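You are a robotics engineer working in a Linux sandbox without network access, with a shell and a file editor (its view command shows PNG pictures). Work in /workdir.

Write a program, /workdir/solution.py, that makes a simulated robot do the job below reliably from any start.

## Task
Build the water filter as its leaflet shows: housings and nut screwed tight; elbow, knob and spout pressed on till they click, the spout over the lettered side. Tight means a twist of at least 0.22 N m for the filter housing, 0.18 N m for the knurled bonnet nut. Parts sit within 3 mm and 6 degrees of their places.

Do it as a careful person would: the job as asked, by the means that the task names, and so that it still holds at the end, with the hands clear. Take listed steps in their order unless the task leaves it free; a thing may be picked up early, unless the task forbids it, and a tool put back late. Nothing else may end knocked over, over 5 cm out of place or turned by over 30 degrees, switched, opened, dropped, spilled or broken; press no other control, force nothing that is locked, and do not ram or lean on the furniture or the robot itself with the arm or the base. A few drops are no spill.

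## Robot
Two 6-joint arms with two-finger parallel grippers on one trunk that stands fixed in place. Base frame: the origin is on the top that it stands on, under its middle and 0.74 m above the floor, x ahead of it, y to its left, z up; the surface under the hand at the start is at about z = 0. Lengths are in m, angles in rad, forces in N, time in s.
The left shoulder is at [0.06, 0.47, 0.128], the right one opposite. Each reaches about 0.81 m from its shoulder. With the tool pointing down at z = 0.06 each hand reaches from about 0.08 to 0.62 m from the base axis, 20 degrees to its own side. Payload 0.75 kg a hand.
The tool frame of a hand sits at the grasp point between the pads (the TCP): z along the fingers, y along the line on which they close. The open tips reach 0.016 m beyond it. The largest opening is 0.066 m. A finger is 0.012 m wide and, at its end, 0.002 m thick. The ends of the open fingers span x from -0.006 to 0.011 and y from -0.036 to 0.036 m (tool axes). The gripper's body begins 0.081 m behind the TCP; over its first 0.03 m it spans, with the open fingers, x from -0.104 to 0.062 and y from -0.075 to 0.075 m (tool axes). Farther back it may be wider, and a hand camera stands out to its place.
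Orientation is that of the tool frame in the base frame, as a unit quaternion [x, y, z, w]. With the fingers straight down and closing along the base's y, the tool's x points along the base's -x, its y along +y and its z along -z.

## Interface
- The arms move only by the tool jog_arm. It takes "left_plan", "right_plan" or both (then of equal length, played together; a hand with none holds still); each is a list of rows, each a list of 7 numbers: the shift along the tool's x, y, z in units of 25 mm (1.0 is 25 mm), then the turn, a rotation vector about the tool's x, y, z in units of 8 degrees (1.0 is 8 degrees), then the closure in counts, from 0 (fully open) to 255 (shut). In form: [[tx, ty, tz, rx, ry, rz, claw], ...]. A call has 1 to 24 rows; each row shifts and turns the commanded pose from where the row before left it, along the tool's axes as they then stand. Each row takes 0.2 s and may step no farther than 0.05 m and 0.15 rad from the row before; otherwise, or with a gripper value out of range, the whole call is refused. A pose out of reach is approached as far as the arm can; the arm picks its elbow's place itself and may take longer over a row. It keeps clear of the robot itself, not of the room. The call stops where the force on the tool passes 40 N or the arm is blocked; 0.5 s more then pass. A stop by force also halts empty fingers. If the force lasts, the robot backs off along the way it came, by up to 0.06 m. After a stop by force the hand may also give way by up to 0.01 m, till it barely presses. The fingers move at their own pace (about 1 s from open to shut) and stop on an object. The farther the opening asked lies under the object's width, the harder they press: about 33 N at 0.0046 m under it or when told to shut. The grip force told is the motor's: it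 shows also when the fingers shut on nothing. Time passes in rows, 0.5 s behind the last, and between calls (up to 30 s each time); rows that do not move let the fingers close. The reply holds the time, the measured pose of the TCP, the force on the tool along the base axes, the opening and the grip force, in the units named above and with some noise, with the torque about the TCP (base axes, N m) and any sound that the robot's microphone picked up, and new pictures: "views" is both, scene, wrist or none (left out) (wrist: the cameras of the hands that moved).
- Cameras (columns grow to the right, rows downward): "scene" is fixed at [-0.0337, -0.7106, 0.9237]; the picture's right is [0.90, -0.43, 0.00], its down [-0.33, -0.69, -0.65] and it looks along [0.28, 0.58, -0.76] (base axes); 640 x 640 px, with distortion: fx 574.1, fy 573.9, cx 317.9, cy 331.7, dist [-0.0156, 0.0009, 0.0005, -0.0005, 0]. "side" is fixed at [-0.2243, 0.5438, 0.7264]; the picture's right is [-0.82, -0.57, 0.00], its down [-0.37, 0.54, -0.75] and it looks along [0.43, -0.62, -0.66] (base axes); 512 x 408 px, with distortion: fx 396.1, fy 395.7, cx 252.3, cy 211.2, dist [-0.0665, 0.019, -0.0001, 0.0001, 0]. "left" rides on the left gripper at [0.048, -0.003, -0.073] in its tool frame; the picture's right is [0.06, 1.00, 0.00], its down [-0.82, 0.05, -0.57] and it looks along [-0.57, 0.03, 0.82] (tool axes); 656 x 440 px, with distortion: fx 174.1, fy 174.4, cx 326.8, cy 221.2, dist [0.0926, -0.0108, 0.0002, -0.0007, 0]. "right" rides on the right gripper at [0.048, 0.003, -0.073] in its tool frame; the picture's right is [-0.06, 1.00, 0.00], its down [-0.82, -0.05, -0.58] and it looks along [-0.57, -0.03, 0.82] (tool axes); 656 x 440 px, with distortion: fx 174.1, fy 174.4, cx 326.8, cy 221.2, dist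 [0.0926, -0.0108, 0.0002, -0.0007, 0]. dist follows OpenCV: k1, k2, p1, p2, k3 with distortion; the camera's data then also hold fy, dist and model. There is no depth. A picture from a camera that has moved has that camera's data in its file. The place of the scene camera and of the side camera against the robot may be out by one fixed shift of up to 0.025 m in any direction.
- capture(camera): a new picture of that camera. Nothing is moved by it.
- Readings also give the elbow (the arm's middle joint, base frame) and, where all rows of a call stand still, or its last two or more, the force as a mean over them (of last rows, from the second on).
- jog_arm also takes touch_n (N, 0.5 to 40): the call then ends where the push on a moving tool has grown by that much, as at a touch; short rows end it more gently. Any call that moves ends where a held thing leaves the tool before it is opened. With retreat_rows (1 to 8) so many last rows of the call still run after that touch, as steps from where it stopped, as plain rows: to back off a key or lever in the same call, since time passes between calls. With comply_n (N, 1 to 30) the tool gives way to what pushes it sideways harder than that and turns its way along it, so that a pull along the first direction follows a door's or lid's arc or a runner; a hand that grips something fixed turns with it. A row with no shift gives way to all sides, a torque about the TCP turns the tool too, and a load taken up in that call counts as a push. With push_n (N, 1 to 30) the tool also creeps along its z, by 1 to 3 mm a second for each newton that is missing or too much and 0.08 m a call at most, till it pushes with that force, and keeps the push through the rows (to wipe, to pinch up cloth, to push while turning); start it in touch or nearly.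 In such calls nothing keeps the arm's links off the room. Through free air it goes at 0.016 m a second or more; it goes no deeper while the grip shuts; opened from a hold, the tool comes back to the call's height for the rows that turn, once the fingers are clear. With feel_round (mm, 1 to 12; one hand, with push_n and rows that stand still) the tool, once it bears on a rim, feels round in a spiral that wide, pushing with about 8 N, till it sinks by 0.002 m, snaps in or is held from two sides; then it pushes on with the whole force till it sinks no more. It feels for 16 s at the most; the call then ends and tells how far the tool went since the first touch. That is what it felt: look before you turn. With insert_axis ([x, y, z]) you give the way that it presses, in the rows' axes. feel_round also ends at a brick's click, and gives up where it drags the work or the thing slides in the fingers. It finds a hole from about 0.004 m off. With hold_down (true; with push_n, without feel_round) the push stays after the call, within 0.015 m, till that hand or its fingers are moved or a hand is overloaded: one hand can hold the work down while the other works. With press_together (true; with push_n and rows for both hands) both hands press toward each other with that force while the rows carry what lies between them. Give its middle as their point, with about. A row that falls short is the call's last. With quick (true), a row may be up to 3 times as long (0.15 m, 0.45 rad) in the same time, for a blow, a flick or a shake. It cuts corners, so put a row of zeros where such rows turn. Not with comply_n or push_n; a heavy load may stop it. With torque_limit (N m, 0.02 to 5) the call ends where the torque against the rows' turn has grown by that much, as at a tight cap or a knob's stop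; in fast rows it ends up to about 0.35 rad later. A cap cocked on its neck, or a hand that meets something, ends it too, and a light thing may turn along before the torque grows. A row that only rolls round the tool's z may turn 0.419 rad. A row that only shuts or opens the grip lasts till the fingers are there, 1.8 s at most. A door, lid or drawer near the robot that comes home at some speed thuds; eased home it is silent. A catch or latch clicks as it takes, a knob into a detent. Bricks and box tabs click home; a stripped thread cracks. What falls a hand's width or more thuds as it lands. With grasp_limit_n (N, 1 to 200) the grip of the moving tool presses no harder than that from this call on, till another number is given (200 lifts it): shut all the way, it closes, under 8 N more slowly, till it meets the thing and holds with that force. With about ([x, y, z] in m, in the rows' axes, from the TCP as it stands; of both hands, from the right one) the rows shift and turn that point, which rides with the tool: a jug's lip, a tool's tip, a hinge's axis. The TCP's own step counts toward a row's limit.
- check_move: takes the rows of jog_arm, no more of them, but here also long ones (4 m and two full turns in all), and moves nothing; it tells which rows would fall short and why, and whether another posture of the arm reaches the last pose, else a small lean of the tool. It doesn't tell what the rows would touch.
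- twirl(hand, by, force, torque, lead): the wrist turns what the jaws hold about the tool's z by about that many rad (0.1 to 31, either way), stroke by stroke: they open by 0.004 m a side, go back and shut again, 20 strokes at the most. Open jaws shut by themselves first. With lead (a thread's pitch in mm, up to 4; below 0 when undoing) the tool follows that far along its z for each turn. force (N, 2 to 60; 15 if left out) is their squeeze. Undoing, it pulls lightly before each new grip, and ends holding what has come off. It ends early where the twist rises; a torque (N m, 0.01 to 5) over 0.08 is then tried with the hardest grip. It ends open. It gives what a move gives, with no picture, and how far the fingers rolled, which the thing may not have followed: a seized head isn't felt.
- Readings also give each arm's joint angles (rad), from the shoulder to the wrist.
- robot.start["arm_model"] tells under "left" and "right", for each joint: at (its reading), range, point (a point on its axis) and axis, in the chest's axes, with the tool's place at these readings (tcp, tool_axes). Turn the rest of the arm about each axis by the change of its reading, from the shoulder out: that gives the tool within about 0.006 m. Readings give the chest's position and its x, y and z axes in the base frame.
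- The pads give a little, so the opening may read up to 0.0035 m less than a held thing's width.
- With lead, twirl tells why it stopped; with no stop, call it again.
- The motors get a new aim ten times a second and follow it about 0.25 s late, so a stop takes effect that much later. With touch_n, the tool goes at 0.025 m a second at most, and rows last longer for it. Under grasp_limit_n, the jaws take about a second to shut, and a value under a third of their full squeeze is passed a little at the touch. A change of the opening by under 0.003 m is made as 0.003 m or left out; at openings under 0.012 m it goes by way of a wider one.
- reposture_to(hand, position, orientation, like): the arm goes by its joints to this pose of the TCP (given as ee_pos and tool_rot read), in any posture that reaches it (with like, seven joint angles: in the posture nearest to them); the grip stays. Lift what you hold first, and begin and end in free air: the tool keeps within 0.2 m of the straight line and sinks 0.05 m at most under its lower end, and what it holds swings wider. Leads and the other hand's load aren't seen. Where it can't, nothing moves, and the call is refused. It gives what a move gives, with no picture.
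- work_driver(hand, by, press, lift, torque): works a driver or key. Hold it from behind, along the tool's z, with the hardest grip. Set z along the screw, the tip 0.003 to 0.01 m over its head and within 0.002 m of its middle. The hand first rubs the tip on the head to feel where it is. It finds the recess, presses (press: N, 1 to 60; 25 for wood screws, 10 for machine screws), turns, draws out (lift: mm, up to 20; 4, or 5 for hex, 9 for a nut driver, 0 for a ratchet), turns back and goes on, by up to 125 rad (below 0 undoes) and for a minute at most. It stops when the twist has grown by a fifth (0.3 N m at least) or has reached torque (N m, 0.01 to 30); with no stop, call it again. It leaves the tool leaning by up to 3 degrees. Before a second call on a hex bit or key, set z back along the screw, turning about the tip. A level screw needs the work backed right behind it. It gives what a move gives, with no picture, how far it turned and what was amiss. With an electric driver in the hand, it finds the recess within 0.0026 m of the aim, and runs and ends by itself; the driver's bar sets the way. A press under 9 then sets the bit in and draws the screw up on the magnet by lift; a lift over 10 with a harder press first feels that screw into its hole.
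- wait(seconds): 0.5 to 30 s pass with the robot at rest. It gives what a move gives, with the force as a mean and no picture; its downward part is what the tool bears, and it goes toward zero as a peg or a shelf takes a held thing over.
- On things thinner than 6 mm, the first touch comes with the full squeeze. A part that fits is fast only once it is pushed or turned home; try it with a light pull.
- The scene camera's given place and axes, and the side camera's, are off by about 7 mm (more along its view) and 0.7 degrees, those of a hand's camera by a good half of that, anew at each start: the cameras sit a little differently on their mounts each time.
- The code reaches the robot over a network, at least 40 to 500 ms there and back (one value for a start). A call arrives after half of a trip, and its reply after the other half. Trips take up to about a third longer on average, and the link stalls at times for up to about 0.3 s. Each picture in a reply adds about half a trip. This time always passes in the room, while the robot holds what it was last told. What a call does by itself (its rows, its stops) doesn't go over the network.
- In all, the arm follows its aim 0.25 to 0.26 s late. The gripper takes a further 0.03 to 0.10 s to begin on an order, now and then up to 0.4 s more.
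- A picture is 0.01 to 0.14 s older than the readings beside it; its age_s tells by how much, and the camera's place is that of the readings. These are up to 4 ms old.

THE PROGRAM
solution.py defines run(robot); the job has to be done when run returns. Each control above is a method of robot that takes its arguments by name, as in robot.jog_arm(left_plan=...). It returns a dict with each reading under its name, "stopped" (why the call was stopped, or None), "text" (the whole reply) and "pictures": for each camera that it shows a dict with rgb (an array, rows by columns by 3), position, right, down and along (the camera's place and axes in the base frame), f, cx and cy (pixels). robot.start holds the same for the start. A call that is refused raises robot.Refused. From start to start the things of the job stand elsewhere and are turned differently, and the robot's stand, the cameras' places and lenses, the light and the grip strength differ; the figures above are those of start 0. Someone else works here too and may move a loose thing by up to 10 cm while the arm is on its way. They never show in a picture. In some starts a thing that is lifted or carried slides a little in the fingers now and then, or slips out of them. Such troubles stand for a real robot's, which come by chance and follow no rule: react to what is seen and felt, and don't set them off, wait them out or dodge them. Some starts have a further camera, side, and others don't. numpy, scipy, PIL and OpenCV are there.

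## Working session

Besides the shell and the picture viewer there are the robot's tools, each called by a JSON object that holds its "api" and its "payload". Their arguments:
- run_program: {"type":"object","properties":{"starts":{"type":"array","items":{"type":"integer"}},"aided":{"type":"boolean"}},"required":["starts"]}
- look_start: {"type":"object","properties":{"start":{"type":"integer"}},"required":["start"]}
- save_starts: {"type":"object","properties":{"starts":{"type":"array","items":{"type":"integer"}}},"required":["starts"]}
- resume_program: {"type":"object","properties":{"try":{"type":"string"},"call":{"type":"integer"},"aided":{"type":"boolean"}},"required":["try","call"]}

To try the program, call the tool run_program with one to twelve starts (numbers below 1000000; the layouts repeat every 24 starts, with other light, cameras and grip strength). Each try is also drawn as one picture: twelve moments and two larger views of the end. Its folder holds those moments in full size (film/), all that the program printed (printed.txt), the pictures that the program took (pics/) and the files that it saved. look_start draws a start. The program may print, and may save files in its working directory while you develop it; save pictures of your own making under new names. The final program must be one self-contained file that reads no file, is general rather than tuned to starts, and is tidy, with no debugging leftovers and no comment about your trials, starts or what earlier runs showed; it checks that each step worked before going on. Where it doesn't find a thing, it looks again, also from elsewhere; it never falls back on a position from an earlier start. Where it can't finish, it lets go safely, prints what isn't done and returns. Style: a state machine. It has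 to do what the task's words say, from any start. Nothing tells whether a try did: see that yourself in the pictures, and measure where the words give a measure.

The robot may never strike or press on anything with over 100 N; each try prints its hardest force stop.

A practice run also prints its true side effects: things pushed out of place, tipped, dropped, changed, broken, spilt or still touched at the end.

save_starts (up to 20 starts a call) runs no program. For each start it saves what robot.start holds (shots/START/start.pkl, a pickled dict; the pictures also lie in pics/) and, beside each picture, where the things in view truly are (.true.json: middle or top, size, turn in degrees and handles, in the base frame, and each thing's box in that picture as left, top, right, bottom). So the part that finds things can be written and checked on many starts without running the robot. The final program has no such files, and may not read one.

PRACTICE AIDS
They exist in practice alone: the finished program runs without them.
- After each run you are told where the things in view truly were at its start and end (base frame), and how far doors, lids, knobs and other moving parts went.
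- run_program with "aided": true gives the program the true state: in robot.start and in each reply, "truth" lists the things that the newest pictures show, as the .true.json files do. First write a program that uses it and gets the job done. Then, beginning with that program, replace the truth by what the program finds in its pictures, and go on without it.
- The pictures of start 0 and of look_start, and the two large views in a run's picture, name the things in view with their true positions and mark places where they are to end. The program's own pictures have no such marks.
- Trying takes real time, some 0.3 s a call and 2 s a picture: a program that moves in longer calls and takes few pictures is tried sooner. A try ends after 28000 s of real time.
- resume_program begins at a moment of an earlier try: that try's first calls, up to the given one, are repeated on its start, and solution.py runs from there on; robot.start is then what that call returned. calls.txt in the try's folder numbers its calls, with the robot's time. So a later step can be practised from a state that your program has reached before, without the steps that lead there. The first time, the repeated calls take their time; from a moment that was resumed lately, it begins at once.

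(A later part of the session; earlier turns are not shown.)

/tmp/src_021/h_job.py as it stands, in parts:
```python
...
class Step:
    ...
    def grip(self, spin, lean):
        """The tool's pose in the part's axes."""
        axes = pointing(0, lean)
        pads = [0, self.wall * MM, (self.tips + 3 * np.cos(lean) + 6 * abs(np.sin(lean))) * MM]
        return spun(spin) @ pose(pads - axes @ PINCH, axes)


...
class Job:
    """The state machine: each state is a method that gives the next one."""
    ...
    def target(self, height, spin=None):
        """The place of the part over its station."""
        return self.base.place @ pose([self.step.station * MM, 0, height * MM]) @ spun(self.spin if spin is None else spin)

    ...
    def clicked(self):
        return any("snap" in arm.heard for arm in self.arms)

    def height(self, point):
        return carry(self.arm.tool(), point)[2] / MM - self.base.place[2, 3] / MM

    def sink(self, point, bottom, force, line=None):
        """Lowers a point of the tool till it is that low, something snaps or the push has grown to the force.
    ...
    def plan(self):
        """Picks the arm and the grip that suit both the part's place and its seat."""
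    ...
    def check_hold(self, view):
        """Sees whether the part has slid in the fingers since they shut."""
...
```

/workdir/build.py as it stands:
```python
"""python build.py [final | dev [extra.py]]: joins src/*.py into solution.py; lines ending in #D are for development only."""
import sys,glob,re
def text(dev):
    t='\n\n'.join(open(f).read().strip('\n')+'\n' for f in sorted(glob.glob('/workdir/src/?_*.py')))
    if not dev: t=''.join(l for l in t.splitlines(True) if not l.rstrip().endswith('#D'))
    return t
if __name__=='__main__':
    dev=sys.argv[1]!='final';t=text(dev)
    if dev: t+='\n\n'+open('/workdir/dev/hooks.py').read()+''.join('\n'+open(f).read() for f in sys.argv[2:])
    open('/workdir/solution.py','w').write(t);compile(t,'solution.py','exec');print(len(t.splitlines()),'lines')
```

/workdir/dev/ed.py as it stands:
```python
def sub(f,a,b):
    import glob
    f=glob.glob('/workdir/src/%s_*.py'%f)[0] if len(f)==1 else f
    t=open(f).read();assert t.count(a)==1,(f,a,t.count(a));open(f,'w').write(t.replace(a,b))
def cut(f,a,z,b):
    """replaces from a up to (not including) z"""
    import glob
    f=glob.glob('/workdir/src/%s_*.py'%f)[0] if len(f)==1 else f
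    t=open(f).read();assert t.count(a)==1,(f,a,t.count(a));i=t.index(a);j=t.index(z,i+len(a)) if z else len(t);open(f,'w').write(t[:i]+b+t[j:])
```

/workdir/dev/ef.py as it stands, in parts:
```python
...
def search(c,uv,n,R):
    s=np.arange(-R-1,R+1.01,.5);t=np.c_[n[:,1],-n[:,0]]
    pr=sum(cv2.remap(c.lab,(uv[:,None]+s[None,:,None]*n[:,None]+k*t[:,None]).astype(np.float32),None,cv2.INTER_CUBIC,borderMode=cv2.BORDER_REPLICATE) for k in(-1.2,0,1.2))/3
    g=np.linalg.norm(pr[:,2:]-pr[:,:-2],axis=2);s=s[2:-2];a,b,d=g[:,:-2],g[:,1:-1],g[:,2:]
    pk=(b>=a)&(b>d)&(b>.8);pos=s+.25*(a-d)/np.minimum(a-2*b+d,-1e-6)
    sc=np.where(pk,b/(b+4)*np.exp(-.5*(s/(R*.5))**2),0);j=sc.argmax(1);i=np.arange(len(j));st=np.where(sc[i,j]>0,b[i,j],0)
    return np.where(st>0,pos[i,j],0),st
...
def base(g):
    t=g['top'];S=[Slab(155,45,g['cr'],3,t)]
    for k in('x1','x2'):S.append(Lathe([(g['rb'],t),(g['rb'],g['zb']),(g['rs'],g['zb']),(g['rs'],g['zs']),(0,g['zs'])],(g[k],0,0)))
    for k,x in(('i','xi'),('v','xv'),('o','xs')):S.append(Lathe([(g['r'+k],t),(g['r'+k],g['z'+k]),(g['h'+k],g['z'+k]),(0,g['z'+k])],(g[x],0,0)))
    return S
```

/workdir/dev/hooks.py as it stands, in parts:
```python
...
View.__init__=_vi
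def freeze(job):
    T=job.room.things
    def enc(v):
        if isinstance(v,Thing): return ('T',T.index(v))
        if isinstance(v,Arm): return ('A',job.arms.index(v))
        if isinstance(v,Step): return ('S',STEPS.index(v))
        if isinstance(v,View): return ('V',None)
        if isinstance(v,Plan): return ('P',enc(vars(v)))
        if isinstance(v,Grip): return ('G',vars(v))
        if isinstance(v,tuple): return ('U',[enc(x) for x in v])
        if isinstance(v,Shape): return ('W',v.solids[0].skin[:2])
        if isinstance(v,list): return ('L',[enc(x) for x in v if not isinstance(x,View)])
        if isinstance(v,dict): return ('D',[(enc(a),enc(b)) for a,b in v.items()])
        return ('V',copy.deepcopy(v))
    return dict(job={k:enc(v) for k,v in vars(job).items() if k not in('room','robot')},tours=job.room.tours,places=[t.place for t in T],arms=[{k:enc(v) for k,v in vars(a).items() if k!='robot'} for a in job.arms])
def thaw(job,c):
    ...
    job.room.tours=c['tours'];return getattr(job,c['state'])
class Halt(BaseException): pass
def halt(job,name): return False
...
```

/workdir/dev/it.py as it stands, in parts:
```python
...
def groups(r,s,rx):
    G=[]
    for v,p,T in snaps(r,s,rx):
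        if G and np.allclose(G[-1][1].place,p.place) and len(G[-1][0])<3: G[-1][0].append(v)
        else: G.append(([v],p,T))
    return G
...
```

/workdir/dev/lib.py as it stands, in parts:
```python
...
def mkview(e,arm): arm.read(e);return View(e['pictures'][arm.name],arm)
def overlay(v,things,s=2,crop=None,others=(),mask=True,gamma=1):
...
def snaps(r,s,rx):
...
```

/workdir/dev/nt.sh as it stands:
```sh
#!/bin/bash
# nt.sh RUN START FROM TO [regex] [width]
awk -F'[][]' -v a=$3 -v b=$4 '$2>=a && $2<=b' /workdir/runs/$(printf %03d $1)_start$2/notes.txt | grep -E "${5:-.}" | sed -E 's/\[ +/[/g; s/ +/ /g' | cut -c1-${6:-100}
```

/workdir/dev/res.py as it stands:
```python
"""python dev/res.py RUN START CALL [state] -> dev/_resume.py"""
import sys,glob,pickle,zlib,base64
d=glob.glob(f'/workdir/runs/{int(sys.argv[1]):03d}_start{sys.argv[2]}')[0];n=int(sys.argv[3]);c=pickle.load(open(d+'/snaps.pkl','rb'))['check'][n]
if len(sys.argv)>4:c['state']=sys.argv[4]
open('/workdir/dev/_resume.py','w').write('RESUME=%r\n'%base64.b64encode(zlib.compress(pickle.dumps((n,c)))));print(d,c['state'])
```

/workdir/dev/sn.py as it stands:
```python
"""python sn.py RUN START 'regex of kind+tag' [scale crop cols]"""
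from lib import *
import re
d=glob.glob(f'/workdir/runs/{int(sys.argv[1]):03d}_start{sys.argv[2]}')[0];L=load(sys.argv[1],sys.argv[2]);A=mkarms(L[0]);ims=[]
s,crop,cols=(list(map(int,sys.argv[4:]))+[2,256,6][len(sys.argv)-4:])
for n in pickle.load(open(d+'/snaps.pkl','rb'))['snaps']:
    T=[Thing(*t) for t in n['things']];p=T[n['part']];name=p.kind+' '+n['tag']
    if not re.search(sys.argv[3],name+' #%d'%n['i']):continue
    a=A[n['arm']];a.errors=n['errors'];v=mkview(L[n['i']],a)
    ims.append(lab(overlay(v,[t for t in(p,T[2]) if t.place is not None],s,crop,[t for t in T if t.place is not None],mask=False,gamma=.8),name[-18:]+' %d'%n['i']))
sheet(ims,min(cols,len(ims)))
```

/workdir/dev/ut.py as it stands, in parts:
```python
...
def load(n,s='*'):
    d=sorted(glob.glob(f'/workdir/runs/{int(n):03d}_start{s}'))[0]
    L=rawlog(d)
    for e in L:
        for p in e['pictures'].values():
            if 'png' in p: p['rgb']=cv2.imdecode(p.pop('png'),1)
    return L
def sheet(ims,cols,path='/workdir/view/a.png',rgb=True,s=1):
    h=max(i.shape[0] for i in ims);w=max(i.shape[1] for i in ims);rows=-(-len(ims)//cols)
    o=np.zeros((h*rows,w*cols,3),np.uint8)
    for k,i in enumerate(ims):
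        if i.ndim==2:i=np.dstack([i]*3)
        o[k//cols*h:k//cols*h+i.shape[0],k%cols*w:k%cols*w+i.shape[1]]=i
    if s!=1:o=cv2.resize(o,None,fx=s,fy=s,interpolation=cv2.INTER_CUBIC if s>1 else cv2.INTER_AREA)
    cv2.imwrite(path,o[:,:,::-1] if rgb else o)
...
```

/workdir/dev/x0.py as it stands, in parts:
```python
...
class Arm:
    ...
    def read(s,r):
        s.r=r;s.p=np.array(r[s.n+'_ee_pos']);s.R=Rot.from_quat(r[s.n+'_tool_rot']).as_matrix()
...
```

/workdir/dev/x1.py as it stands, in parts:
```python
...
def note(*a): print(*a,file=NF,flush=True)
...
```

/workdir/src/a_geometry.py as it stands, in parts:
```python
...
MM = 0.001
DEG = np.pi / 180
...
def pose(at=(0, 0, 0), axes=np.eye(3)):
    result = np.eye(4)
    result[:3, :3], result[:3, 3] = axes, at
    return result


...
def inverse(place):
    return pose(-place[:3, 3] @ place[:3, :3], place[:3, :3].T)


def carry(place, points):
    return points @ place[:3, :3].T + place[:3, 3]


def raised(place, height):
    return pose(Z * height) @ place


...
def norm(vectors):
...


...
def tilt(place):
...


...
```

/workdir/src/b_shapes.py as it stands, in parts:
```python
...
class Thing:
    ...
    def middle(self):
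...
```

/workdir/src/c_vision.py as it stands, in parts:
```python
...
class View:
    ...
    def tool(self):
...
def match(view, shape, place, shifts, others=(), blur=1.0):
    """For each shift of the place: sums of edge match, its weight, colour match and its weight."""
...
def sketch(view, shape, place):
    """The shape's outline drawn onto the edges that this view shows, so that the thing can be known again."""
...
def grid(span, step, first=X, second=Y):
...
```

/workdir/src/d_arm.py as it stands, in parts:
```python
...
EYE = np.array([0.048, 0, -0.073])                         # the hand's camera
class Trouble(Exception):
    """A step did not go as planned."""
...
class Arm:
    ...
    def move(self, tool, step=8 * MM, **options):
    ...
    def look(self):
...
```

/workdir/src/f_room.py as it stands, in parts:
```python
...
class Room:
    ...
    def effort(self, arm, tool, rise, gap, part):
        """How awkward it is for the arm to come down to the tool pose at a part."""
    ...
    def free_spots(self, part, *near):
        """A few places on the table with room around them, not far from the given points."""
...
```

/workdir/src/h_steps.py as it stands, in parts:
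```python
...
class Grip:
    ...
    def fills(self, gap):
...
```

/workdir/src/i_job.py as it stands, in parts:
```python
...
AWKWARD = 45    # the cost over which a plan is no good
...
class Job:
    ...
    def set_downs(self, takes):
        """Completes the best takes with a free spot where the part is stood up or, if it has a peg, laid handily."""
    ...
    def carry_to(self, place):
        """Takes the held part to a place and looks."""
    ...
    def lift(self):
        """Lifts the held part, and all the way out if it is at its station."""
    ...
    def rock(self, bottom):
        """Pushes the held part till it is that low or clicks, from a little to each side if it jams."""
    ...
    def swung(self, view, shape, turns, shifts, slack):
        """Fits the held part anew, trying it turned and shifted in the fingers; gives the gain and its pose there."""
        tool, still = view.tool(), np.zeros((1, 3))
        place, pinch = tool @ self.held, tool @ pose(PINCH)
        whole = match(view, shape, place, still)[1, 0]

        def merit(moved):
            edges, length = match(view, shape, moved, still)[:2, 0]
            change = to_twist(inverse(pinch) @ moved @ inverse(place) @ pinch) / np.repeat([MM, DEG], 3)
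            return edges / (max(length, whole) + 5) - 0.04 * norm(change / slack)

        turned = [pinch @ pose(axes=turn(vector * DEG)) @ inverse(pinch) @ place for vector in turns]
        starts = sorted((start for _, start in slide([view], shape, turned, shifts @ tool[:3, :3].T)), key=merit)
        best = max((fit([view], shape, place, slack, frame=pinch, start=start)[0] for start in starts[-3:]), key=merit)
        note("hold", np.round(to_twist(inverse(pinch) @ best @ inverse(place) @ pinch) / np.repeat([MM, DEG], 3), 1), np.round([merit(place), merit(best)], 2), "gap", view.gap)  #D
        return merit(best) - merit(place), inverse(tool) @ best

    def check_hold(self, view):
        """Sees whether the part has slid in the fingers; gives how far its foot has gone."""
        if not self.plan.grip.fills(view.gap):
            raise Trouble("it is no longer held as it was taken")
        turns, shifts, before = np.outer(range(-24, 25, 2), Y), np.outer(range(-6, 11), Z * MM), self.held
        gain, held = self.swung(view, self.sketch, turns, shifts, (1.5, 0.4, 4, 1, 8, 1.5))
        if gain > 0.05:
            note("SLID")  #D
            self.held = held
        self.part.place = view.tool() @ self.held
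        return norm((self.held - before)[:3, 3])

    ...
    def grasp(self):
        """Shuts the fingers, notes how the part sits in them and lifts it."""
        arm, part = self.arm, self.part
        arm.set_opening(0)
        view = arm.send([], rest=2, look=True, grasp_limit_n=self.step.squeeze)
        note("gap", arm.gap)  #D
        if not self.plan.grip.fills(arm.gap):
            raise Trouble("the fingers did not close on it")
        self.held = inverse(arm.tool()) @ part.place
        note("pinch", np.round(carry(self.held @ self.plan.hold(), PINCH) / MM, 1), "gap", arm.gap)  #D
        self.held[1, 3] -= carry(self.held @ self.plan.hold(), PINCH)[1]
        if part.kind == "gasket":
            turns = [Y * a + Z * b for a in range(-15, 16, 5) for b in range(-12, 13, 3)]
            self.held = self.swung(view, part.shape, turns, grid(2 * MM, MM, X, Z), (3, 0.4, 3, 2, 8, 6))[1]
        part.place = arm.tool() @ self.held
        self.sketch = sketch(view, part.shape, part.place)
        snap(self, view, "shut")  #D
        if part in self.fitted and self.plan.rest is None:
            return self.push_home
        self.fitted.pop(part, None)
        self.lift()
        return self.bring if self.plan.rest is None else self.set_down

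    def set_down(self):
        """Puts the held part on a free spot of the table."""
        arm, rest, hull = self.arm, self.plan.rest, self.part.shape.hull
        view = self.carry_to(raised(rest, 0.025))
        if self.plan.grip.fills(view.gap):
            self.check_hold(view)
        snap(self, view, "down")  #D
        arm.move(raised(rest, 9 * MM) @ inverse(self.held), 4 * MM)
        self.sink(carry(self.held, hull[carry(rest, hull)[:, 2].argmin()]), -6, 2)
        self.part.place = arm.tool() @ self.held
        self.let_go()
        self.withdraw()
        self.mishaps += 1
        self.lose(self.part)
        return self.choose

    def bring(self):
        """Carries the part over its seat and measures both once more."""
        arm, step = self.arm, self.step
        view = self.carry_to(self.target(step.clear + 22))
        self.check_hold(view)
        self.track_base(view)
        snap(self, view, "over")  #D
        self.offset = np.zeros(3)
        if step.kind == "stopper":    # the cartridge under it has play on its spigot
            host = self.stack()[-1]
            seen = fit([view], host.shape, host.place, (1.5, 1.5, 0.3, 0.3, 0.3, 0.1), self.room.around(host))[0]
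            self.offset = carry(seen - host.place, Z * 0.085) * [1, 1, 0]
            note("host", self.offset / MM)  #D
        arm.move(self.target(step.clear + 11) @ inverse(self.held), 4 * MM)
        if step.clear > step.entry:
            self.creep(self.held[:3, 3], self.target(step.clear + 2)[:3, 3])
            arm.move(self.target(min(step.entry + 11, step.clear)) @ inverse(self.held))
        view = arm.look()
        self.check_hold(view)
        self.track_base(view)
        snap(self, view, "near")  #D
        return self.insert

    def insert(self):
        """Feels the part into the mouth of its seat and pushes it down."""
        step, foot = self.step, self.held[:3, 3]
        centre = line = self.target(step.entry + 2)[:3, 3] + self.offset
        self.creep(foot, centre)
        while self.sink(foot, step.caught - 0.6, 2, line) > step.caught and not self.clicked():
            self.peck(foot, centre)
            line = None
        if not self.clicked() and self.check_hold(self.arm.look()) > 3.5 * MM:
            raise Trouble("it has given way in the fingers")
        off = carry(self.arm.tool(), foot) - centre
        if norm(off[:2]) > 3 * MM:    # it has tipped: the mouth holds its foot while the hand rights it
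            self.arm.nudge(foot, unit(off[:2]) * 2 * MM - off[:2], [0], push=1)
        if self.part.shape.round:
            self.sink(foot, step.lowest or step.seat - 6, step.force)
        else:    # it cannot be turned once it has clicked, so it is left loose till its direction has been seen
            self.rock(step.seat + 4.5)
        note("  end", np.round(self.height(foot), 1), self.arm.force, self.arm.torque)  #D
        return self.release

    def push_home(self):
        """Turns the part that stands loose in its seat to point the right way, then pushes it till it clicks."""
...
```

```bash
cd /workdir && export OMP_NUM_THREADS=1 OPENBLAS_NUM_THREADS=1 && grep " W " runs/039_start113/notes.txt | head -10; grep " W .*spout" runs/040_start108/notes.txt; python - <<'E'
import cv2,numpy as np
a=cv2.imread('runs/039_start113/cap_right_0.jpg');b=cv2.imread('runs/040_start108/cap_right_0.jpg')
cv2.imwrite('view/a.png',np.hstack([a,b]))
E
ls runs/039_start113 runs/039_start113/film
```

```text
[1]    W None filter base [0.185, -0.038, 0.028] -98.0 0 [0.0, 0.056]
[1]    W None nt cartridge [0.087, 0.077, 0.016] 3.0 90 [-0.004, 0.037]
[1]    W None idge stopper [0.056, -0.016, 0.017] 27.0 89 [-0.001, 0.034]
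[1]    W None on cartridge [0.077, -0.055, 0.016] 30.0 90 [-0.004, 0.037]
[1]    W None idge stopper [0.085, 0.122, 0.016] -177.0 90 [-0.002, 0.034]
[1]    W None seneck spout [0.204, -0.455, 0.072] -92.0 0 [0.008, 0.137]
[3]    W None filter base [0.185, -0.038, 0.028] -98.0 0 [0.0, 0.056]
[3]    W None nt cartridge [0.087, 0.077, 0.016] 3.0 90 [-0.004, 0.037]
[3]    W None idge stopper [0.056, -0.016, 0.017] 27.0 89 [-0.001, 0.034]
[3]    W None on cartridge [0.077, -0.055, 0.016] 30.0 90 [-0.004, 0.037]
[1]    W None seneck spout [0.179, -0.169, 0.1] -85.0 21 [0.026, 0.174]
[3]    W None seneck spout [0.179, -0.169, 0.1] -85.0 21 [0.026, 0.173]
[5]    W None seneck spout [0.179, -0.169, 0.1] -86.0 21 [0.026, 0.173]
[7]    W None seneck spout [0.179, -0.169, 0.099] -86.0 22 [0.026, 0.173]
runs/039_start113:
calls.txt
cap_right_0.jpg
cap_right_1.jpg
cap_right_2.jpg
cap_right_3.jpg
cap_scene_0.jpg
cap_scene_1.jpg
cap_scene_2.jpg
cap_scene_3.jpg
film
film.png
log.pkl
notes.txt
pics
pngs.pkl
printed.txt
snaps.pkl
solution.py

runs/039_start113/film:
00_0s.png
01_36s.png
02_62s.png
03_123s.png
04_159s.png
05_255s.png
06_319s.png
07_477s.png
08_592s.png
09_815s.png
10_865s.png
11_869s.png
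```

View /workdir/view/a.png

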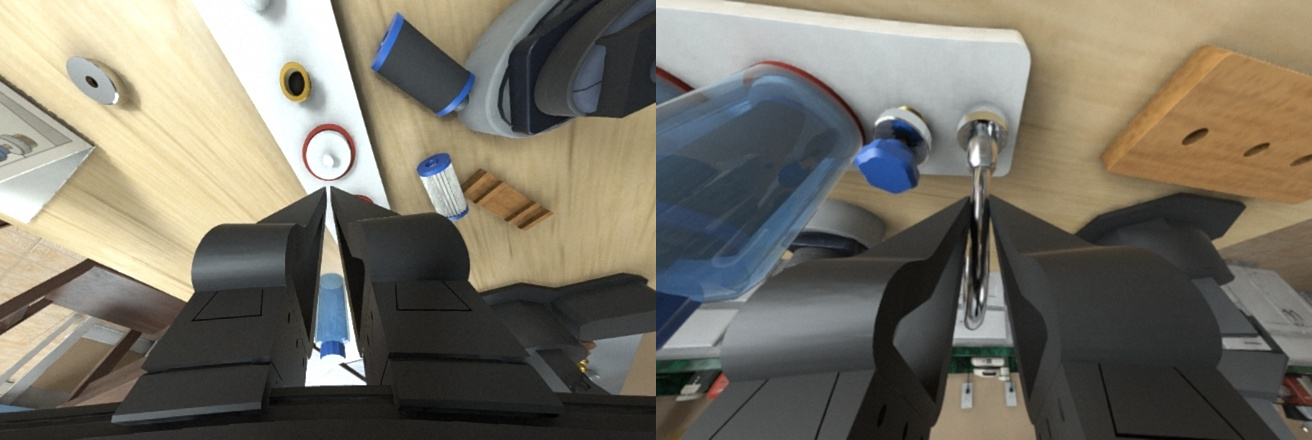

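```bash
cd /workdir && export OMP_NUM_THREADS=1 OPENBLAS_NUM_THREADS=1 && python - <<'E'
import glob,re,collections,numpy as np
D=collections.defaultdict(list);H=[]
for d in sorted(glob.glob('runs/03[67]_start*')):
    kind=None;last=None
    for l in open(d+'/notes.txt'):
        m=re.match(r'\[\d+\] == (\w+) (.*?) t ',l)
        if m: st,kind=m.groups()
        if '  sink' in l: last=np.array(re.search(r'sink \[(.*?)\]',l).group(1).split(),float)
        if '  end ' in l: D[kind].append(round(float(np.hypot(*last[:2])),1))
        if '] hold' in l and kind=='spout': H.append(d[-3:]+' '+re.sub(' +',' ',l.strip())[:80])
for k,v in D.items(): print(k.ljust(20),sorted(v)[::-1][:6])
print('\n'.join(h for h in H if abs(float(re.findall(r'-?\d+\.?\d*',h.split('hold')[1])[4]))>3))
E
sed -n 95,226p src/c_vision.py
```

```text
check valve          [1.1, 1.0, 1.0, 0.9, 0.9, 0.5]
elbow                [1.9, 1.4, 1.4, 1.1, 1.0, 0.9]
gasket               [2.0, 1.6, 1.4, 1.0, 1.0, 0.9]
sediment cartridge   [2.7, 2.1, 2.0, 1.6, 1.5, 1.5]
carbon cartridge     [4.6, 2.5, 2.1, 1.8, 1.8, 1.7]
stopper              [5.4, 3.6, 3.4, 3.3, 3.3, 3.1]
housing              [6.5, 4.2, 3.3, 3.0, 2.8, 2.7]
valve core           [2.4, 1.6, 1.5, 1.5, 1.4, 1.2]
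bonnet nut           [2.9, 2.4, 1.7, 1.1, 0.9, 0.7]
knob                 [1.5, 1.2, 1.1, 0.9, 0.9, 0.7]
collar               [1.2, 1.2, 0.9, 0.8, 0.7, 0.6]
spout                [11.3, 2.7, 1.6, 1.4, 0.9, 0.9]
108 [950] hold [ 0.8 0. 4.5 -0.3 11.8 -0.3] [-0.03 -0. ] gap 0.01
108 [952] hold [ 0.5 -0.1 0.4 0.3 3.3 0.8] [-0.09 -0.11] gap 0.0102
108 [959] hold [ 0.1 0.1 9.2 -0.9 12.2 -0. ] [-0.11 -0.1 ] gap 0.0101
114 [937] hold [-0.5 0.1 0.4 -0.3 3.2 -0. ] [0.48 0.48] gap 0.0097
        """How far along each normal the likeliest edge lies, and how strong it is."""
        steps = np.arange(-reach - 1, reach + 1.01, 0.5)
        lines = pixels[:, None] + steps[:, None] * normals[:, None]
        across = (normals[:, ::-1] * [1, -1])[:, None]
        profile = sum(sample(self.lab(), lines + s * across, cv2.INTER_CUBIC) for s in (-1, 0, 1)) / 3
        slope = norm(profile[:, 2:] - profile[:, :-2])
        before, here, after, steps = slope[:, :-2], slope[:, 1:-1], slope[:, 2:], steps[2:-2]
        strength = here * ((here >= before) & (here > after) & (here > 0.8))
        offsets = steps + np.clip((before - after) / np.minimum(before - 2 * here + after, -1e-6), -1, 1) / 4
        best = (strength / (strength + 4) * np.exp(-2 * (steps / reach) ** 2)).argmax(1)
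        rows = np.arange(len(best))
        return offsets[rows, best], strength[rows, best]


def sample(image, pixels, method=cv2.INTER_LINEAR):
    return cv2.remap(image, pixels.astype(np.float32), None, method)


def unhidden(points, place, eye, others):
    points = carry(place, points)
    points = points + unit(eye - points) * 1.5 * MM
    seen = np.ones(len(points), bool)
    for other in others:
        seen &= ~other.hides(points, eye)
    return seen


def trace(view, shape, place, others):
    """The outline as the view should show it: points, their pixels, normals and weights."""
    camera = view.camera()
    points, tangents = shape.outline(carry(inverse(place), camera[:3, 3]))
    seen = unhidden(points, place, camera[:3, 3], others)
    points, tangents, into = points[seen], tangents[seen], inverse(camera) @ place
    pixels = view.pixels(carry(into, points))
    along = (view.pixels(carry(into, points + tangents / 100)) - pixels) * 100
    return points, pixels, unit(along)[:, ::-1] * [-1, 1], np.minimum(norm(along) / 3, 1)


def match(view, shape, place, shifts, others=(), blur=1.0):
    """For each shift of the place: sums of edge match, its weight, colour match and its weight."""
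    camera = view.camera()
    into, moves = inverse(camera) @ place, (shifts @ camera[:3, :3])[:, None].astype(np.float32)
    sums = np.zeros((4, len(shifts)))
    points, _, normals, weights = trace(view, shape, place, others)
    if len(points):
        found = sample(view.edge_map(blur), view.pixels(carry(into, points).astype(np.float32) + moves))
        nx, ny = normals.T
        sums[0] = found[..., 0] @ (weights * (nx * nx - ny * ny)) + found[..., 1] @ (weights * 2 * nx * ny)
        sums[1] = found[..., 2] @ weights
    points, colours = shape.patches(carry(inverse(place), camera[:3, 3]))
    seen = unhidden(points, place, camera[:3, 3], others)
    for colour in set(colours[seen]):
        pixels = view.pixels(carry(into, points[seen & (colours == colour)]).astype(np.float32) + moves)
        sums[2] += sample(view.colour_map(colour), pixels).sum(1)
        sums[3] += sample(view.free, pixels).sum(1)
    return sums


def likeness(views, shape, place, shifts=np.zeros((1, 3)), others=(), blur=1.0):
    """How well the pictures show the shape at each shift of the place, from 0 to 1."""
    edges, length, colour, area = sum(match(view, shape, place, shifts, others, blur) for view in views)
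    if not shape.colours:
        return edges / (length + 5)
    return edges / (length + 5) * (0.2 + 0.8 * colour / (area + 1))


def evidence(view, shape, place, frame, others, reach):
    """What a view tells of a twist of the shape in the frame: information matrix and vector."""
    points, pixels, normals, weights = trace(view, shape, place, others)
    if not len(points):
        return np.zeros((6, 6)), np.zeros(6)
    offsets, strength = view.nearest_edges(pixels, normals, reach)
    weights = weights * sample(view.free, pixels[None])[0] * strength / (strength + 3)
    weights = weights / (1 + (offsets / (0.3 * reach)) ** 2) / EDGE_NOISE ** 2
    into, points = inverse(view.camera()) @ frame, carry(inverse(frame) @ place, points)
    slopes = np.array([((view.pixels(carry(into @ from_twist(step), points)) - pixels) * normals).sum(1)
                       for step in np.eye(6) * 1e-5]) / 1e-5
    information, pull = (slopes * weights) @ slopes.T, slopes @ (weights * offsets)
    eye = inverse(into)[:3, 3]
    lever = np.eye(6)
    lever[:3, 3:] = np.cross(eye, np.eye(3)).T
    noise = (lever * VIEW_NOISE ** 2) @ lever.T
    depth = (points.mean(0) - eye) * 0.2 / max(norm(pixels - pixels.mean(0)).mean(), 1)    # blur alters sizes
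    noise[:3, :3] += np.outer(depth, depth)
    damping = np.linalg.inv(np.eye(6) + information @ noise)
    return damping @ information, damping @ pull


def fit(views, shape, place, slack, others=(), frame=None, start=None, reaches=(4, 3, 2, 2, 2)):
    """Moves the shape onto the pictures' edges; gives its place and the information on it.

    slack is how far it is expected to lie from the given place, in MM and degrees
    along the axes of the frame. The search begins at start, if that is given.
    """
    frame = pose(place[:3, 3]) if frame is None else frame
    local, prior = inverse(frame) @ place, np.diag((np.array(slack) * np.repeat([MM, DEG], 3)) ** -2.0)
    moved = frame if start is None else start @ inverse(local)
    for reach in reaches:
        parts = [evidence(view, shape, moved @ local, moved, others, reach) for view in views]
        information = sum(part[0] for part in parts)
        pull = sum(part[1] for part in parts) - prior @ to_twist(inverse(frame) @ moved)
        moved = moved @ from_twist(np.linalg.solve(information + prior, pull))
    return from_twist(to_twist(moved @ local)), information


def sketch(view, shape, place):
    """The shape's outline drawn onto the edges that this view shows, so that the thing can be known again."""
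    points, pixels, normals, weights = trace(view, shape, place, ())
    offsets, strength = view.nearest_edges(pixels, normals, 4)
    into = inverse(view.camera()) @ place
    across = np.c_[normals, 0 * offsets] * carry(into, points)[:, 2:] / view.focus[0]
    weights = weights * sample(view.free, pixels[None])[0] * ramp(strength, 1, 5)
    return Shape(Wires(points + (across * offsets[:, None]) @ into[:3, :3],
                       (np.cross(Z, across) * 3 * weights[:, None]) @ into[:3, :3]))


def grid(span, step, first=X, second=Y):
    steps = np.arange(-round(span / step), round(span / step) + 1) * step
    return (steps[:, None, None] * first + steps[:, None] * second).reshape(-1, 3)


def ranked(found):
    return sorted(found, key=lambda item: -item[0])


def slide(views, shape, places, shifts, others=(), blur=1.0):
    """The best shift of each of the places, as (likeness, place), best first."""
    found = []
    for place in places:
        scores = likeness(views, shape, place, shifts, others, blur)
        found.append((scores.max(), pose(shifts[scores.argmax()]) @ place))
    return ranked(found)
```

```bash
cd /workdir && export OMP_NUM_THREADS=1 OPENBLAS_NUM_THREADS=1 && cat dev/ed.py && cd dev && python - <<'E'
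from ed import *
sub('i','''        """Fits the held part anew, trying it turned and shifted in the fingers; gives the gain and its pose there."""''',
'''        """Fits the held part, turned and shifted in the fingers; gives its merit before and after, and its pose there."""''')
sub('i','''        return merit(best) - merit(place), inverse(tool) @ best
''','''        return merit(place), merit(best), inverse(tool) @ best
''')
sub('i','''(3, 0.4, 3, 2, 8, 6))[1]''','''(3, 0.4, 3, 2, 8, 6))[2]''')
cut('i','''        gain, held = self.swung(view, self.sketch''','''        self.part.place = view.tool() @ self.held''','''        old, new, held = self.swung(view, self.sketch, turns, shifts, (1.5, 0.4, 4, 1, 8, 1.5))
        if max(old, new) < 0.16:
            shifts = grid(21 * MM, 1.5 * MM, X, Z) + Z * 9 * MM
            _, new, held = self.swung(view, self.part.shape, turns * 2, shifts, (15, 0.4, 20, 2, 40, 4))
            self.sketch = sketch(view, self.part.shape, view.tool() @ held)
            if new < 0.2:
                self.sketch = None
                raise Trouble("it has slipped in the fingers")
        if new > old + 0.05:
            note("SLID")  #D
            self.held = held
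''')
E
cd .. && grep -n "def check_hold" -A22 src/i_job.py; cat dev/ut.py | head -40
```

```text
def sub(f,a,b):
    import glob
    f=glob.glob('/workdir/src/%s_*.py'%f)[0] if len(f)==1 else f
    t=open(f).read();assert t.count(a)==1,(f,a,t.count(a));open(f,'w').write(t.replace(a,b))
def cut(f,a,z,b):
    """replaces from a up to (not including) z"""
    import glob
    f=glob.glob('/workdir/src/%s_*.py'%f)[0] if len(f)==1 else f
    t=open(f).read();assert t.count(a)==1,(f,a,t.count(a));i=t.index(a);j=t.index(z,i+len(a)) if z else len(t);open(f,'w').write(t[:i]+b+t[j:])
350:    def check_hold(self, view):
351-        """Sees whether the part has slid in the fingers; gives how far its foot has gone."""
352-        if not self.plan.grip.fills(view.gap):
353-            raise Trouble("it is no longer held as it was taken")
354-        turns, shifts, before = np.outer(range(-24, 25, 2), Y), np.outer(range(-6, 11), Z * MM), self.held
355-        old, new, held = self.swung(view, self.sketch, turns, shifts, (1.5, 0.4, 4, 1, 8, 1.5))
356-        if max(old, new) < 0.16:
357-            shifts = grid(21 * MM, 1.5 * MM, X, Z) + Z * 9 * MM
358-            _, new, held = self.swung(view, self.part.shape, turns * 2, shifts, (15, 0.4, 20, 2, 40, 4))
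359-            self.sketch = sketch(view, self.part.shape, view.tool() @ held)
360-            if new < 0.2:
361-                self.sketch = None
362-                raise Trouble("it has slipped in the fingers")
363-        if new > old + 0.05:
364-            note("SLID")  #D
365-            self.held = held
366-        self.part.place = view.tool() @ self.held
367-        return norm((self.held - before)[:3, 3])
368-
369-    def press_once(self, avoid):
370-        """Presses on the part with the fingertips; gives the height at which it sits and the hand's turn."""
371-        step, (gap, top) = self.step, self.step.press
372-        face, choices = carry(self.part.place, Z * top * MM), []
import pickle,cv2,numpy as np,glob
np.set_printoptions(suppress=True,precision=3,linewidth=170)
def rawlog(d):
    L=pickle.load(open(d+'/log.pkl','rb'))
    for e in L:
        for p in e['pictures'].values():
            if 'at' in p:
                with open(d+'/pngs.pkl','rb') as f: f.seek(p.pop('at'));p['png']=pickle.load(f)
    return L
def load(n,s='*'):
    d=sorted(glob.glob(f'/workdir/runs/{int(n):03d}_start{s}'))[0]
    L=rawlog(d)
    for e in L:
        for p in e['pictures'].values():
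            if 'png' in p: p['rgb']=cv2.imdecode(p.pop('png'),1)
    return L
def sheet(ims,cols,path='/workdir/view/a.png',rgb=True,s=1):
    h=max(i.shape[0] for i in ims);w=max(i.shape[1] for i in ims);rows=-(-len(ims)//cols)
    o=np.zeros((h*rows,w*cols,3),np.uint8)
    for k,i in enumerate(ims):
        if i.ndim==2:i=np.dstack([i]*3)
        o[k//cols*h:k//cols*h+i.shape[0],k%cols*w:k%cols*w+i.shape[1]]=i
    if s!=1:o=cv2.resize(o,None,fx=s,fy=s,interpolation=cv2.INTER_CUBIC if s>1 else cv2.INTER_AREA)
    cv2.imwrite(path,o[:,:,::-1] if rgb else o)
def lab(im,t):
    im=np.ascontiguousarray(im).copy();cv2.putText(im,str(t),(3,16),0,.5,(0,0,0),3);cv2.putText(im,str(t),(3,16),0,.5,(255,255,0),1);return im
```

```bash
cd /workdir/dev && export OMP_NUM_THREADS=1 OPENBLAS_NUM_THREADS=1 && cat > oj.py <<'E'
from lib import *
_h=open('/workdir/dev/hooks.py').read();exec(_h[_h.index('def freeze'):_h.index('class Halt')])
def snap(*a): pass
def job_at(run,start,call,entry):
    job=Job(types.SimpleNamespace(start=entry));c=pickle.load(open(f'/workdir/runs/{run:03d}_start{start}/snaps.pkl','rb'))['check'][call]
    thaw(job,c);return job
E
python - <<'E'
from oj import *
L=load(40,108);print(L[0]['pictures'].keys())
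j=job_at(37,108,952,L[0]);v=mkview(L[0],j.arm)
a=overlay(v,[j.part],3,600)
t=time.process_time()
try: print(j.check_hold(v))
except Trouble as e: print(e)
print(time.process_time()-t, j.part.middle(), tilt(j.part.place)/DEG, j.part.place[:3,3], j.base.place[:3,3])
sheet([a,overlay(v,[j.part],3,600)],2)
E
```

```text
dict_keys(['right'])
hold [-0.7 -0.1  1.3 -0.1  0.2 -0.7] [-0.1  -0.13] gap 0.0102
hold [ 8.   0.1 33.4 -0.  16.2  1.5] [-0.09  0.35] gap 0.0102
SLID
0.03375414908452688
0.470863589 [ 0.177 -0.169  0.085] 16.084602935859202 [ 0.213 -0.16   0.03 ] [ 0.181 -0.039  0.003]
```

View /workdir/view/a.png

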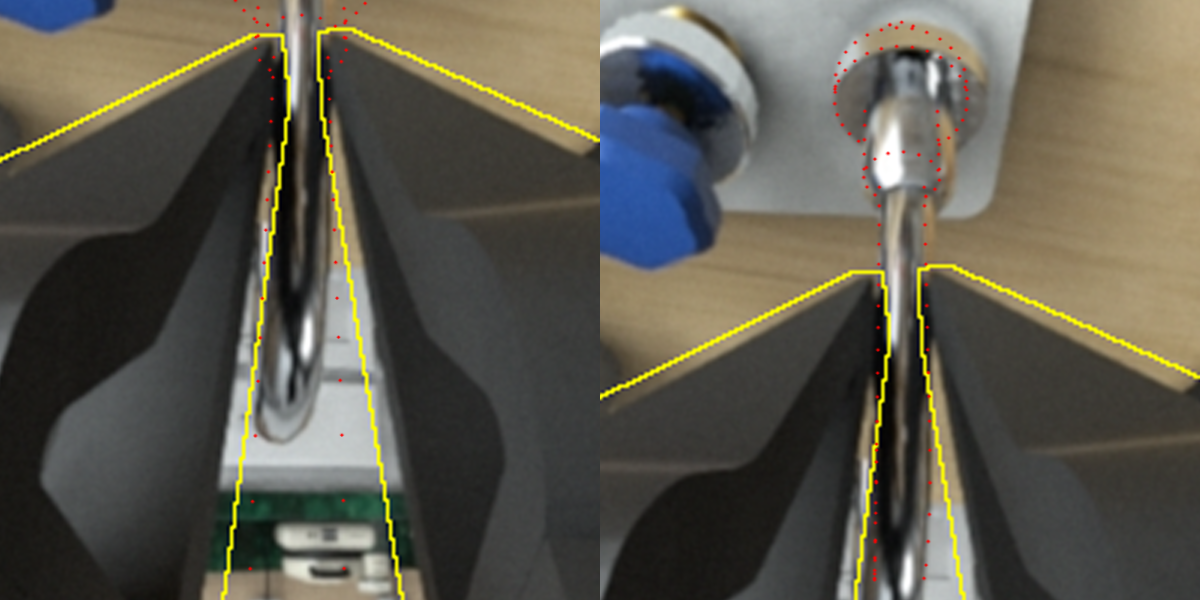

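```bash
cd /workdir/dev && export OMP_NUM_THREADS=1 OPENBLAS_NUM_THREADS=1 && python - <<'E'
from ed import *
cut('i','''            shifts = grid(21 * MM, 1.5 * MM, X, Z) + Z * 9 * MM''','''        if new > old + 0.05:''','''            self.held, self.sketch = raised(self.held, 0.015), None    # it will have gone toward the fingertips
            raise Trouble("it has slipped in the fingers")
''')
sub('i','''    def bring(self):''','''    def regard(self):
        """Measures over a bare spot of the table how a part that has slipped sits in the fingers now."""
        part, spot = self.part, next(self.room.free_spots(self.part, self.part.middle(), self.arm.shoulder))
        view = self.carry_to(pose(spot + Z * 0.08, self.target(0)[:3, :3]))
        turns, shifts = np.outer(range(-48, 49, 3), Y), grid(21 * MM, 1.5 * MM, X, Z)
        _, merit, held = self.swung(view, part.shape, turns, shifts, (8, 0.4, 20, 2, 40, 4))
        if merit < 0.2:
            self.plan = next(self.set_downs([self.plan]))
            return self.set_down
        self.held, self.sketch = held, sketch(view, part.shape, view.tool() @ held)
        part.place = view.tool() @ held; snap(self, view, "regard")  #D
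        return self.bring

    def bring(self):''')
sub('i','''        if self.plan.grip.fills(view.gap):
            self.check_hold(view)''','''        if self.sketch and self.plan.grip.fills(view.gap):
            self.check_hold(view)''')
sub('i','''                    return self.bring
                self.plan''','''                    return self.bring if self.sketch else self.regard
                self.plan''')
sub('i','''        note("  end", np.round(self.height(foot), 1), self.arm.force, self.arm.torque)  #D
''','''        note("  end", np.round(self.height(foot), 1), self.arm.force, self.arm.torque)  #D
        if norm((carry(self.arm.tool(), foot) - centre)[:2]) > 8 * MM:
            raise Trouble("it has slid off its seat")
''')
E
cd .. && cat > dev/_h.py <<'E'
def halt(job,name): return name=='search' or job.mishaps>5
E
python dev/res.py 37 108 952 bring && python build.py dev dev/_resume.py dev/_h.py
```

```text
/workdir/runs/037_start108 bring
2189 lines
```

{"api": "resume_program", "payload": {"try": "037_start108", "call": 952, "aided": true}}

```text
start 108: the program ran to its end; ended at 1690 s after 41 calls; force stops 0; side effects: none; picture: runs/041_start108/film.png
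truly, at the start (base frame, m): filter base middle [0.18, -0.042, 0.028], turned -79.0 degrees; green check valve middle [0.048, 0.157, 0.006], turned -60.0 degrees; red gasket middle [0.112, 0.324, 0.014], turned -60.0 degrees; pleated sediment cartridge middle [0.234, 0.188, 0.043], turned -91.0 degrees; cartridge stopper middle [0.226, -0.398, 0.024], turned -90.0 degrees; red gasket middle [0.158, 0.244, 0.014], turned -60.0 degrees; carbon cartridge middle [0.354, 0.167, 0.043], turned -86.0 degrees; cartridge stopper middle [0.225, -0.448, 0.024], turned -90.0 degrees; brass valve core middle [0.092, -0.36, 0.023], turned -64.0 degrees; spout collar middle [0.025, -0.217, 0.008], turned -66.0 degrees; inlet elbow middle [0.226, -0.33, 0.029], turned -90.0 degrees; filter housing middle [0.365, 0.065, 0.065], turned -113.0 degrees; filter housing middle [0.408, 0.291, 0.065], turned -124.0 degrees; knurled bonnet nut middle [0.272, -0.249, 0.007], turned -113.0 degrees; blue tap knob middle [0.345, -0.292, 0.012], turned -107.0 degrees; gooseneck spout middle [0.199, -0.506, 0.072], turned -91.0 degrees
truly, at the end (base frame, m): filter base middle [0.18, -0.042, 0.028], turned -79.0 degrees; red gasket middle [0.165, 0.033, 0.033], turned -172.0 degrees; pleated sediment cartridge middle [0.166, 0.033, 0.087], turned 160.0 degrees; cartridge stopper middle [0.182, -0.05, 0.131], turned -94.0 degrees; red gasket middle [0.181, -0.051, 0.032], turned 6.0 degrees; carbon cartridge middle [0.182, -0.05, 0.087], turned -105.0 degrees; cartridge stopper middle [0.166, 0.033, 0.131], turned 86.0 degrees; spout collar middle [0.205, -0.169, 0.038], turned 161.0 degrees; inlet elbow middle [0.153, 0.097, 0.061], turned -78.0 degrees; filter housing middle [0.182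, -0.051, 0.1], turned -170.0 degrees; filter housing middle [0.165, 0.033, 0.1], turned 109.0 degrees; knurled bonnet nut middle [0.194, -0.115, 0.05], turned -106.0 degrees; blue tap knob middle [0.194, -0.114, 0.078], turned -50.0 degrees; gooseneck spout middle [0.17, -0.29, 0.011], turned -167.0 degrees; gasket rest middle [0.13, 0.286, 0.006], turned -64.0 degrees; fittings rack middle [0.225, -0.413, 0.011], turned -91.0 degrees
spout, bring: it has slipped in the fingers
spout, sight: it is not seen in its seat
```

```bash
cd /workdir && export OMP_NUM_THREADS=1 OPENBLAS_NUM_THREADS=1 && dev/nt.sh 41 108 952 1000 . 170 | grep -vE "SAID|CHECK|base moved" | head -60; cd dev && python sn.py 41 108 'regard|over|near|free' 3 420 4
```

```text
[952] == bring spout t 1601.1 real 3 cpu 1 MB 102
[953] travel 1 margin 9 ends [11. 20.]
[954] hold [0.9 0.1 1.5 -0.1 14.6 0.5] [-0.06 -0.05] gap 0.01
[954] TROUBLE it has slipped in the fingers
[954] == recover spout t 1602.7 real 8 cpu 1 MB 145
[956] == regard spout t 1605.4 real 11 cpu 1 MB 145
[957] travel 7 margin 3 ends [9. 58.]
[958] hold [3.9 0.2 4.7 -1.1 20.4 -0.3] [-0.02 0.45] gap 0.01
[958] TRUE regard [94.5 145.6 128. ] [0.054, 0.202] yaw -5.0 tilt 21 | mine [97.4 145. 121.6] 21 | base [0.18, -0.042] -79.0
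[958] == bring spout t 1608.0 real 14 cpu 2 MB 155
[959] travel 6 margin -1 ends [58. 20.]
[960] hold [0.4 -0.1 -1.3 0.4 -0.3 0.4] [0.48 0.47] gap 0.01
[960] TRUE over [126.4 -20.5 139. ] [0.074, 0.204] yaw -6.0 tilt 1 | mine [128.5 -21.8 135.4] 0 | base [0.18, -0.042] -79.0
[962] hold [0.3 -0.1 -1.8 0.4 -0.4 0.4] [0.48 0.46] gap 0.01
[962] TRUE near [126.4 -20.5 125. ] [0.06, 0.19] yaw -7.0 tilt 1 | mine [129.9 -23. 120.3] 0 | base [0.18, -0.042] -79.0
[962] == insert spout t 1614.6 real 23 cpu 3 MB 174
[962] creep [2.3 -0.2 -8.4]
[963] creep [0.5 0.3 -1.4]
[964] creep [0.5 0.6 0.5]
[964] sink [0.5 -0.6 47.5] 0.1 [1.5 2.7 3.9] [-0.16 0.29 0.08]
[965] sink [0.6 1.1 44.5] 0.1 [9.6 10.3 -1.7] [-0.26 0.15 0.18]
[966] sink [-0.4 -0.4 44.2] 0.1 [10.2 10.6 -1.7] [-0.28 0.19 0.2 ]
[967] peck [0.1 -1.4 48. ] [-0.3 -1.2 42.9] [0.8 0.9 3.8]
[967] sink [-0.3 -1.2 42.9] 0.1 [0.8 0.9 3.8] [-0.2 0.3 0.11]
[968] hold [-0.1 -0.1 -1.4 0.2 -0.1 -0.2] [0.38 0.38] gap 0.01
[968] sink [0.1 -1.5 42.1] 0.1 [-0.2 -1.9 3.8] [-0.14 0.27 0.06]
[969] sink [-0.3 -1.1 41.6] 0.1 [3.2 1.6 10.5] [-0.38 0.2 0.18]
[970] sink [-0.3 -1.2 41.6] 4.1 [-2.5 -4.5 7.9] [0.12 -0.3 -0.07]
[971] sink [-0.3 -1.3 41.6] 8.1 [2.8 1.8 14.5] [-0.26 0.09 0.11]
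[972] sink [-1.1 -0.3 41.2] 12.1 [-6.7 -9.4 12.4] [0.17 -0.07 -0.2 ]
[973] sink [-0.7 -0.5 39.1] 16.1 [-5.3 -7.2 15.1] [-0.22 0.39 0.03]
[974] sink [-0.8 -0.7 33.7] 16.1 [2.5 0.9 19. ] [-0.24 0.38 0.1 ]
[974] end 33.3 [2.5 0.9 19. ] [-0.24 0.38 0.1 ]
[974] == release spout t 1627.8 real 48 cpu 3 MB 186
[977] TRUE free [241.5 -57.1 11. ] [-0.011, 0.033] yaw -88.0 tilt 96 | mine [130. -20.8 97.2] 0 | base [0.18, -0.042] -79.0
[977] == fasten spout t 1633.9 real 56 cpu 4 MB 195
[977] == sight spout t 1633.9 real 56 cpu 4 MB 195
[979] travel 40 margin 5 ends [43. 58.]
[983] travel 18 margin 35 ends [58. 58.]
[986] travel 18 margin 35 ends [58. 58.]
[987] INSPECT spout 0.19 [0.3 0.3 -0.7 4.9 -5.6 -56.4] at seat 0.12
[987] TRUE after [241.5 -57.1 11. ] [-0.011, 0.033] yaw -88.0 tilt 96 | mine [130. -20.8 95.9] 0 | base [0.18, -0.042] -79.0
[987] TROUBLE it is not seen in its seat
[987] == recover spout t 1656.1 real 101 cpu 34 MB 231
[993] == choose spout t 1690.4 real 122 cpu 34 MB 231
[993] == search spout t 1690.4 real 122 cpu 34 MB 231
```

View /workdir/view/a.png

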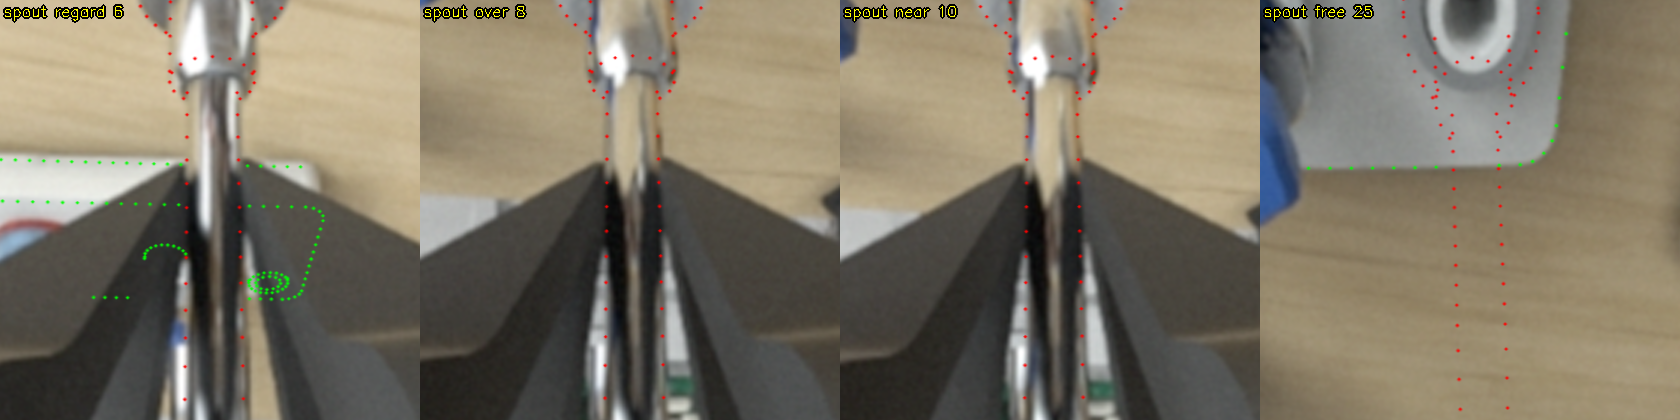

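```bash
cd /workdir/dev && export OMP_NUM_THREADS=1 OPENBLAS_NUM_THREADS=1 && python - <<'E'
from ed import *
cut('i','''    def regard(self):''','''    def bring(self):''','''    def regard(self):
        """Sees over a bare spot how a part that has slipped sits in the fingers, and feels its length on the table."""
        arm, part = self.arm, self.part
        spot = pose(next(self.room.free_spots(part, part.middle(), arm.shoulder)), self.target(0)[:3, :3])
        view = self.carry_to(raised(spot, 0.06))
        turns, shifts = np.outer(range(-48, 49, 3), Y), grid(21 * MM, 1.5 * MM, X, Z)
        _, merit, held = self.swung(view, part.shape, turns, shifts, (8, 0.4, 20, 2, 40, 4))
        if merit < 0.2 or self.room.effort(arm, spot @ inverse(held), 0.06, arm.gap, part) > AWKWARD:
            self.plan = next(self.set_downs([self.plan]))
            return self.set_down
        self.held, foot = held, held[:3, 3]
        arm.move(raised(spot, 0.015) @ inverse(held), 4 * MM)
        error = self.sink(foot, -10, 2) * MM    # it lies along the camera's line of sight
        self.held = pose((EYE - foot) * error / (arm.tool()[2, :3] @ (foot - EYE))) @ held
        self.sketch = sketch(view, part.shape, view.tool() @ self.held)
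        part.place = view.tool() @ self.held; snap(self, view, "regard")  #D
        self.lift()
        return self.bring

''')
cut('i','''        if not self.clicked() and self.check_hold(self.arm.look()) > 3.5 * MM:''','''        off = carry''','''        self.check_give()
''')
sub('i','''            self.rock(step.seat + 4.5)
''','''            self.rock(step.seat + 4.5)
            self.check_give()
''')
sub('i','''    def press_once(self, avoid):''','''    def check_give(self):
        """Sees that it was the part that sank under a push, and not the fingers along it."""
        if not self.clicked() and self.check_hold(self.arm.look()) > 3.5 * MM:
            raise Trouble("it has given way in the fingers")

    def press_once(self, avoid):''')
E
cd .. && python build.py dev dev/_resume.py dev/_h.py
```

```text
2200 lines
```

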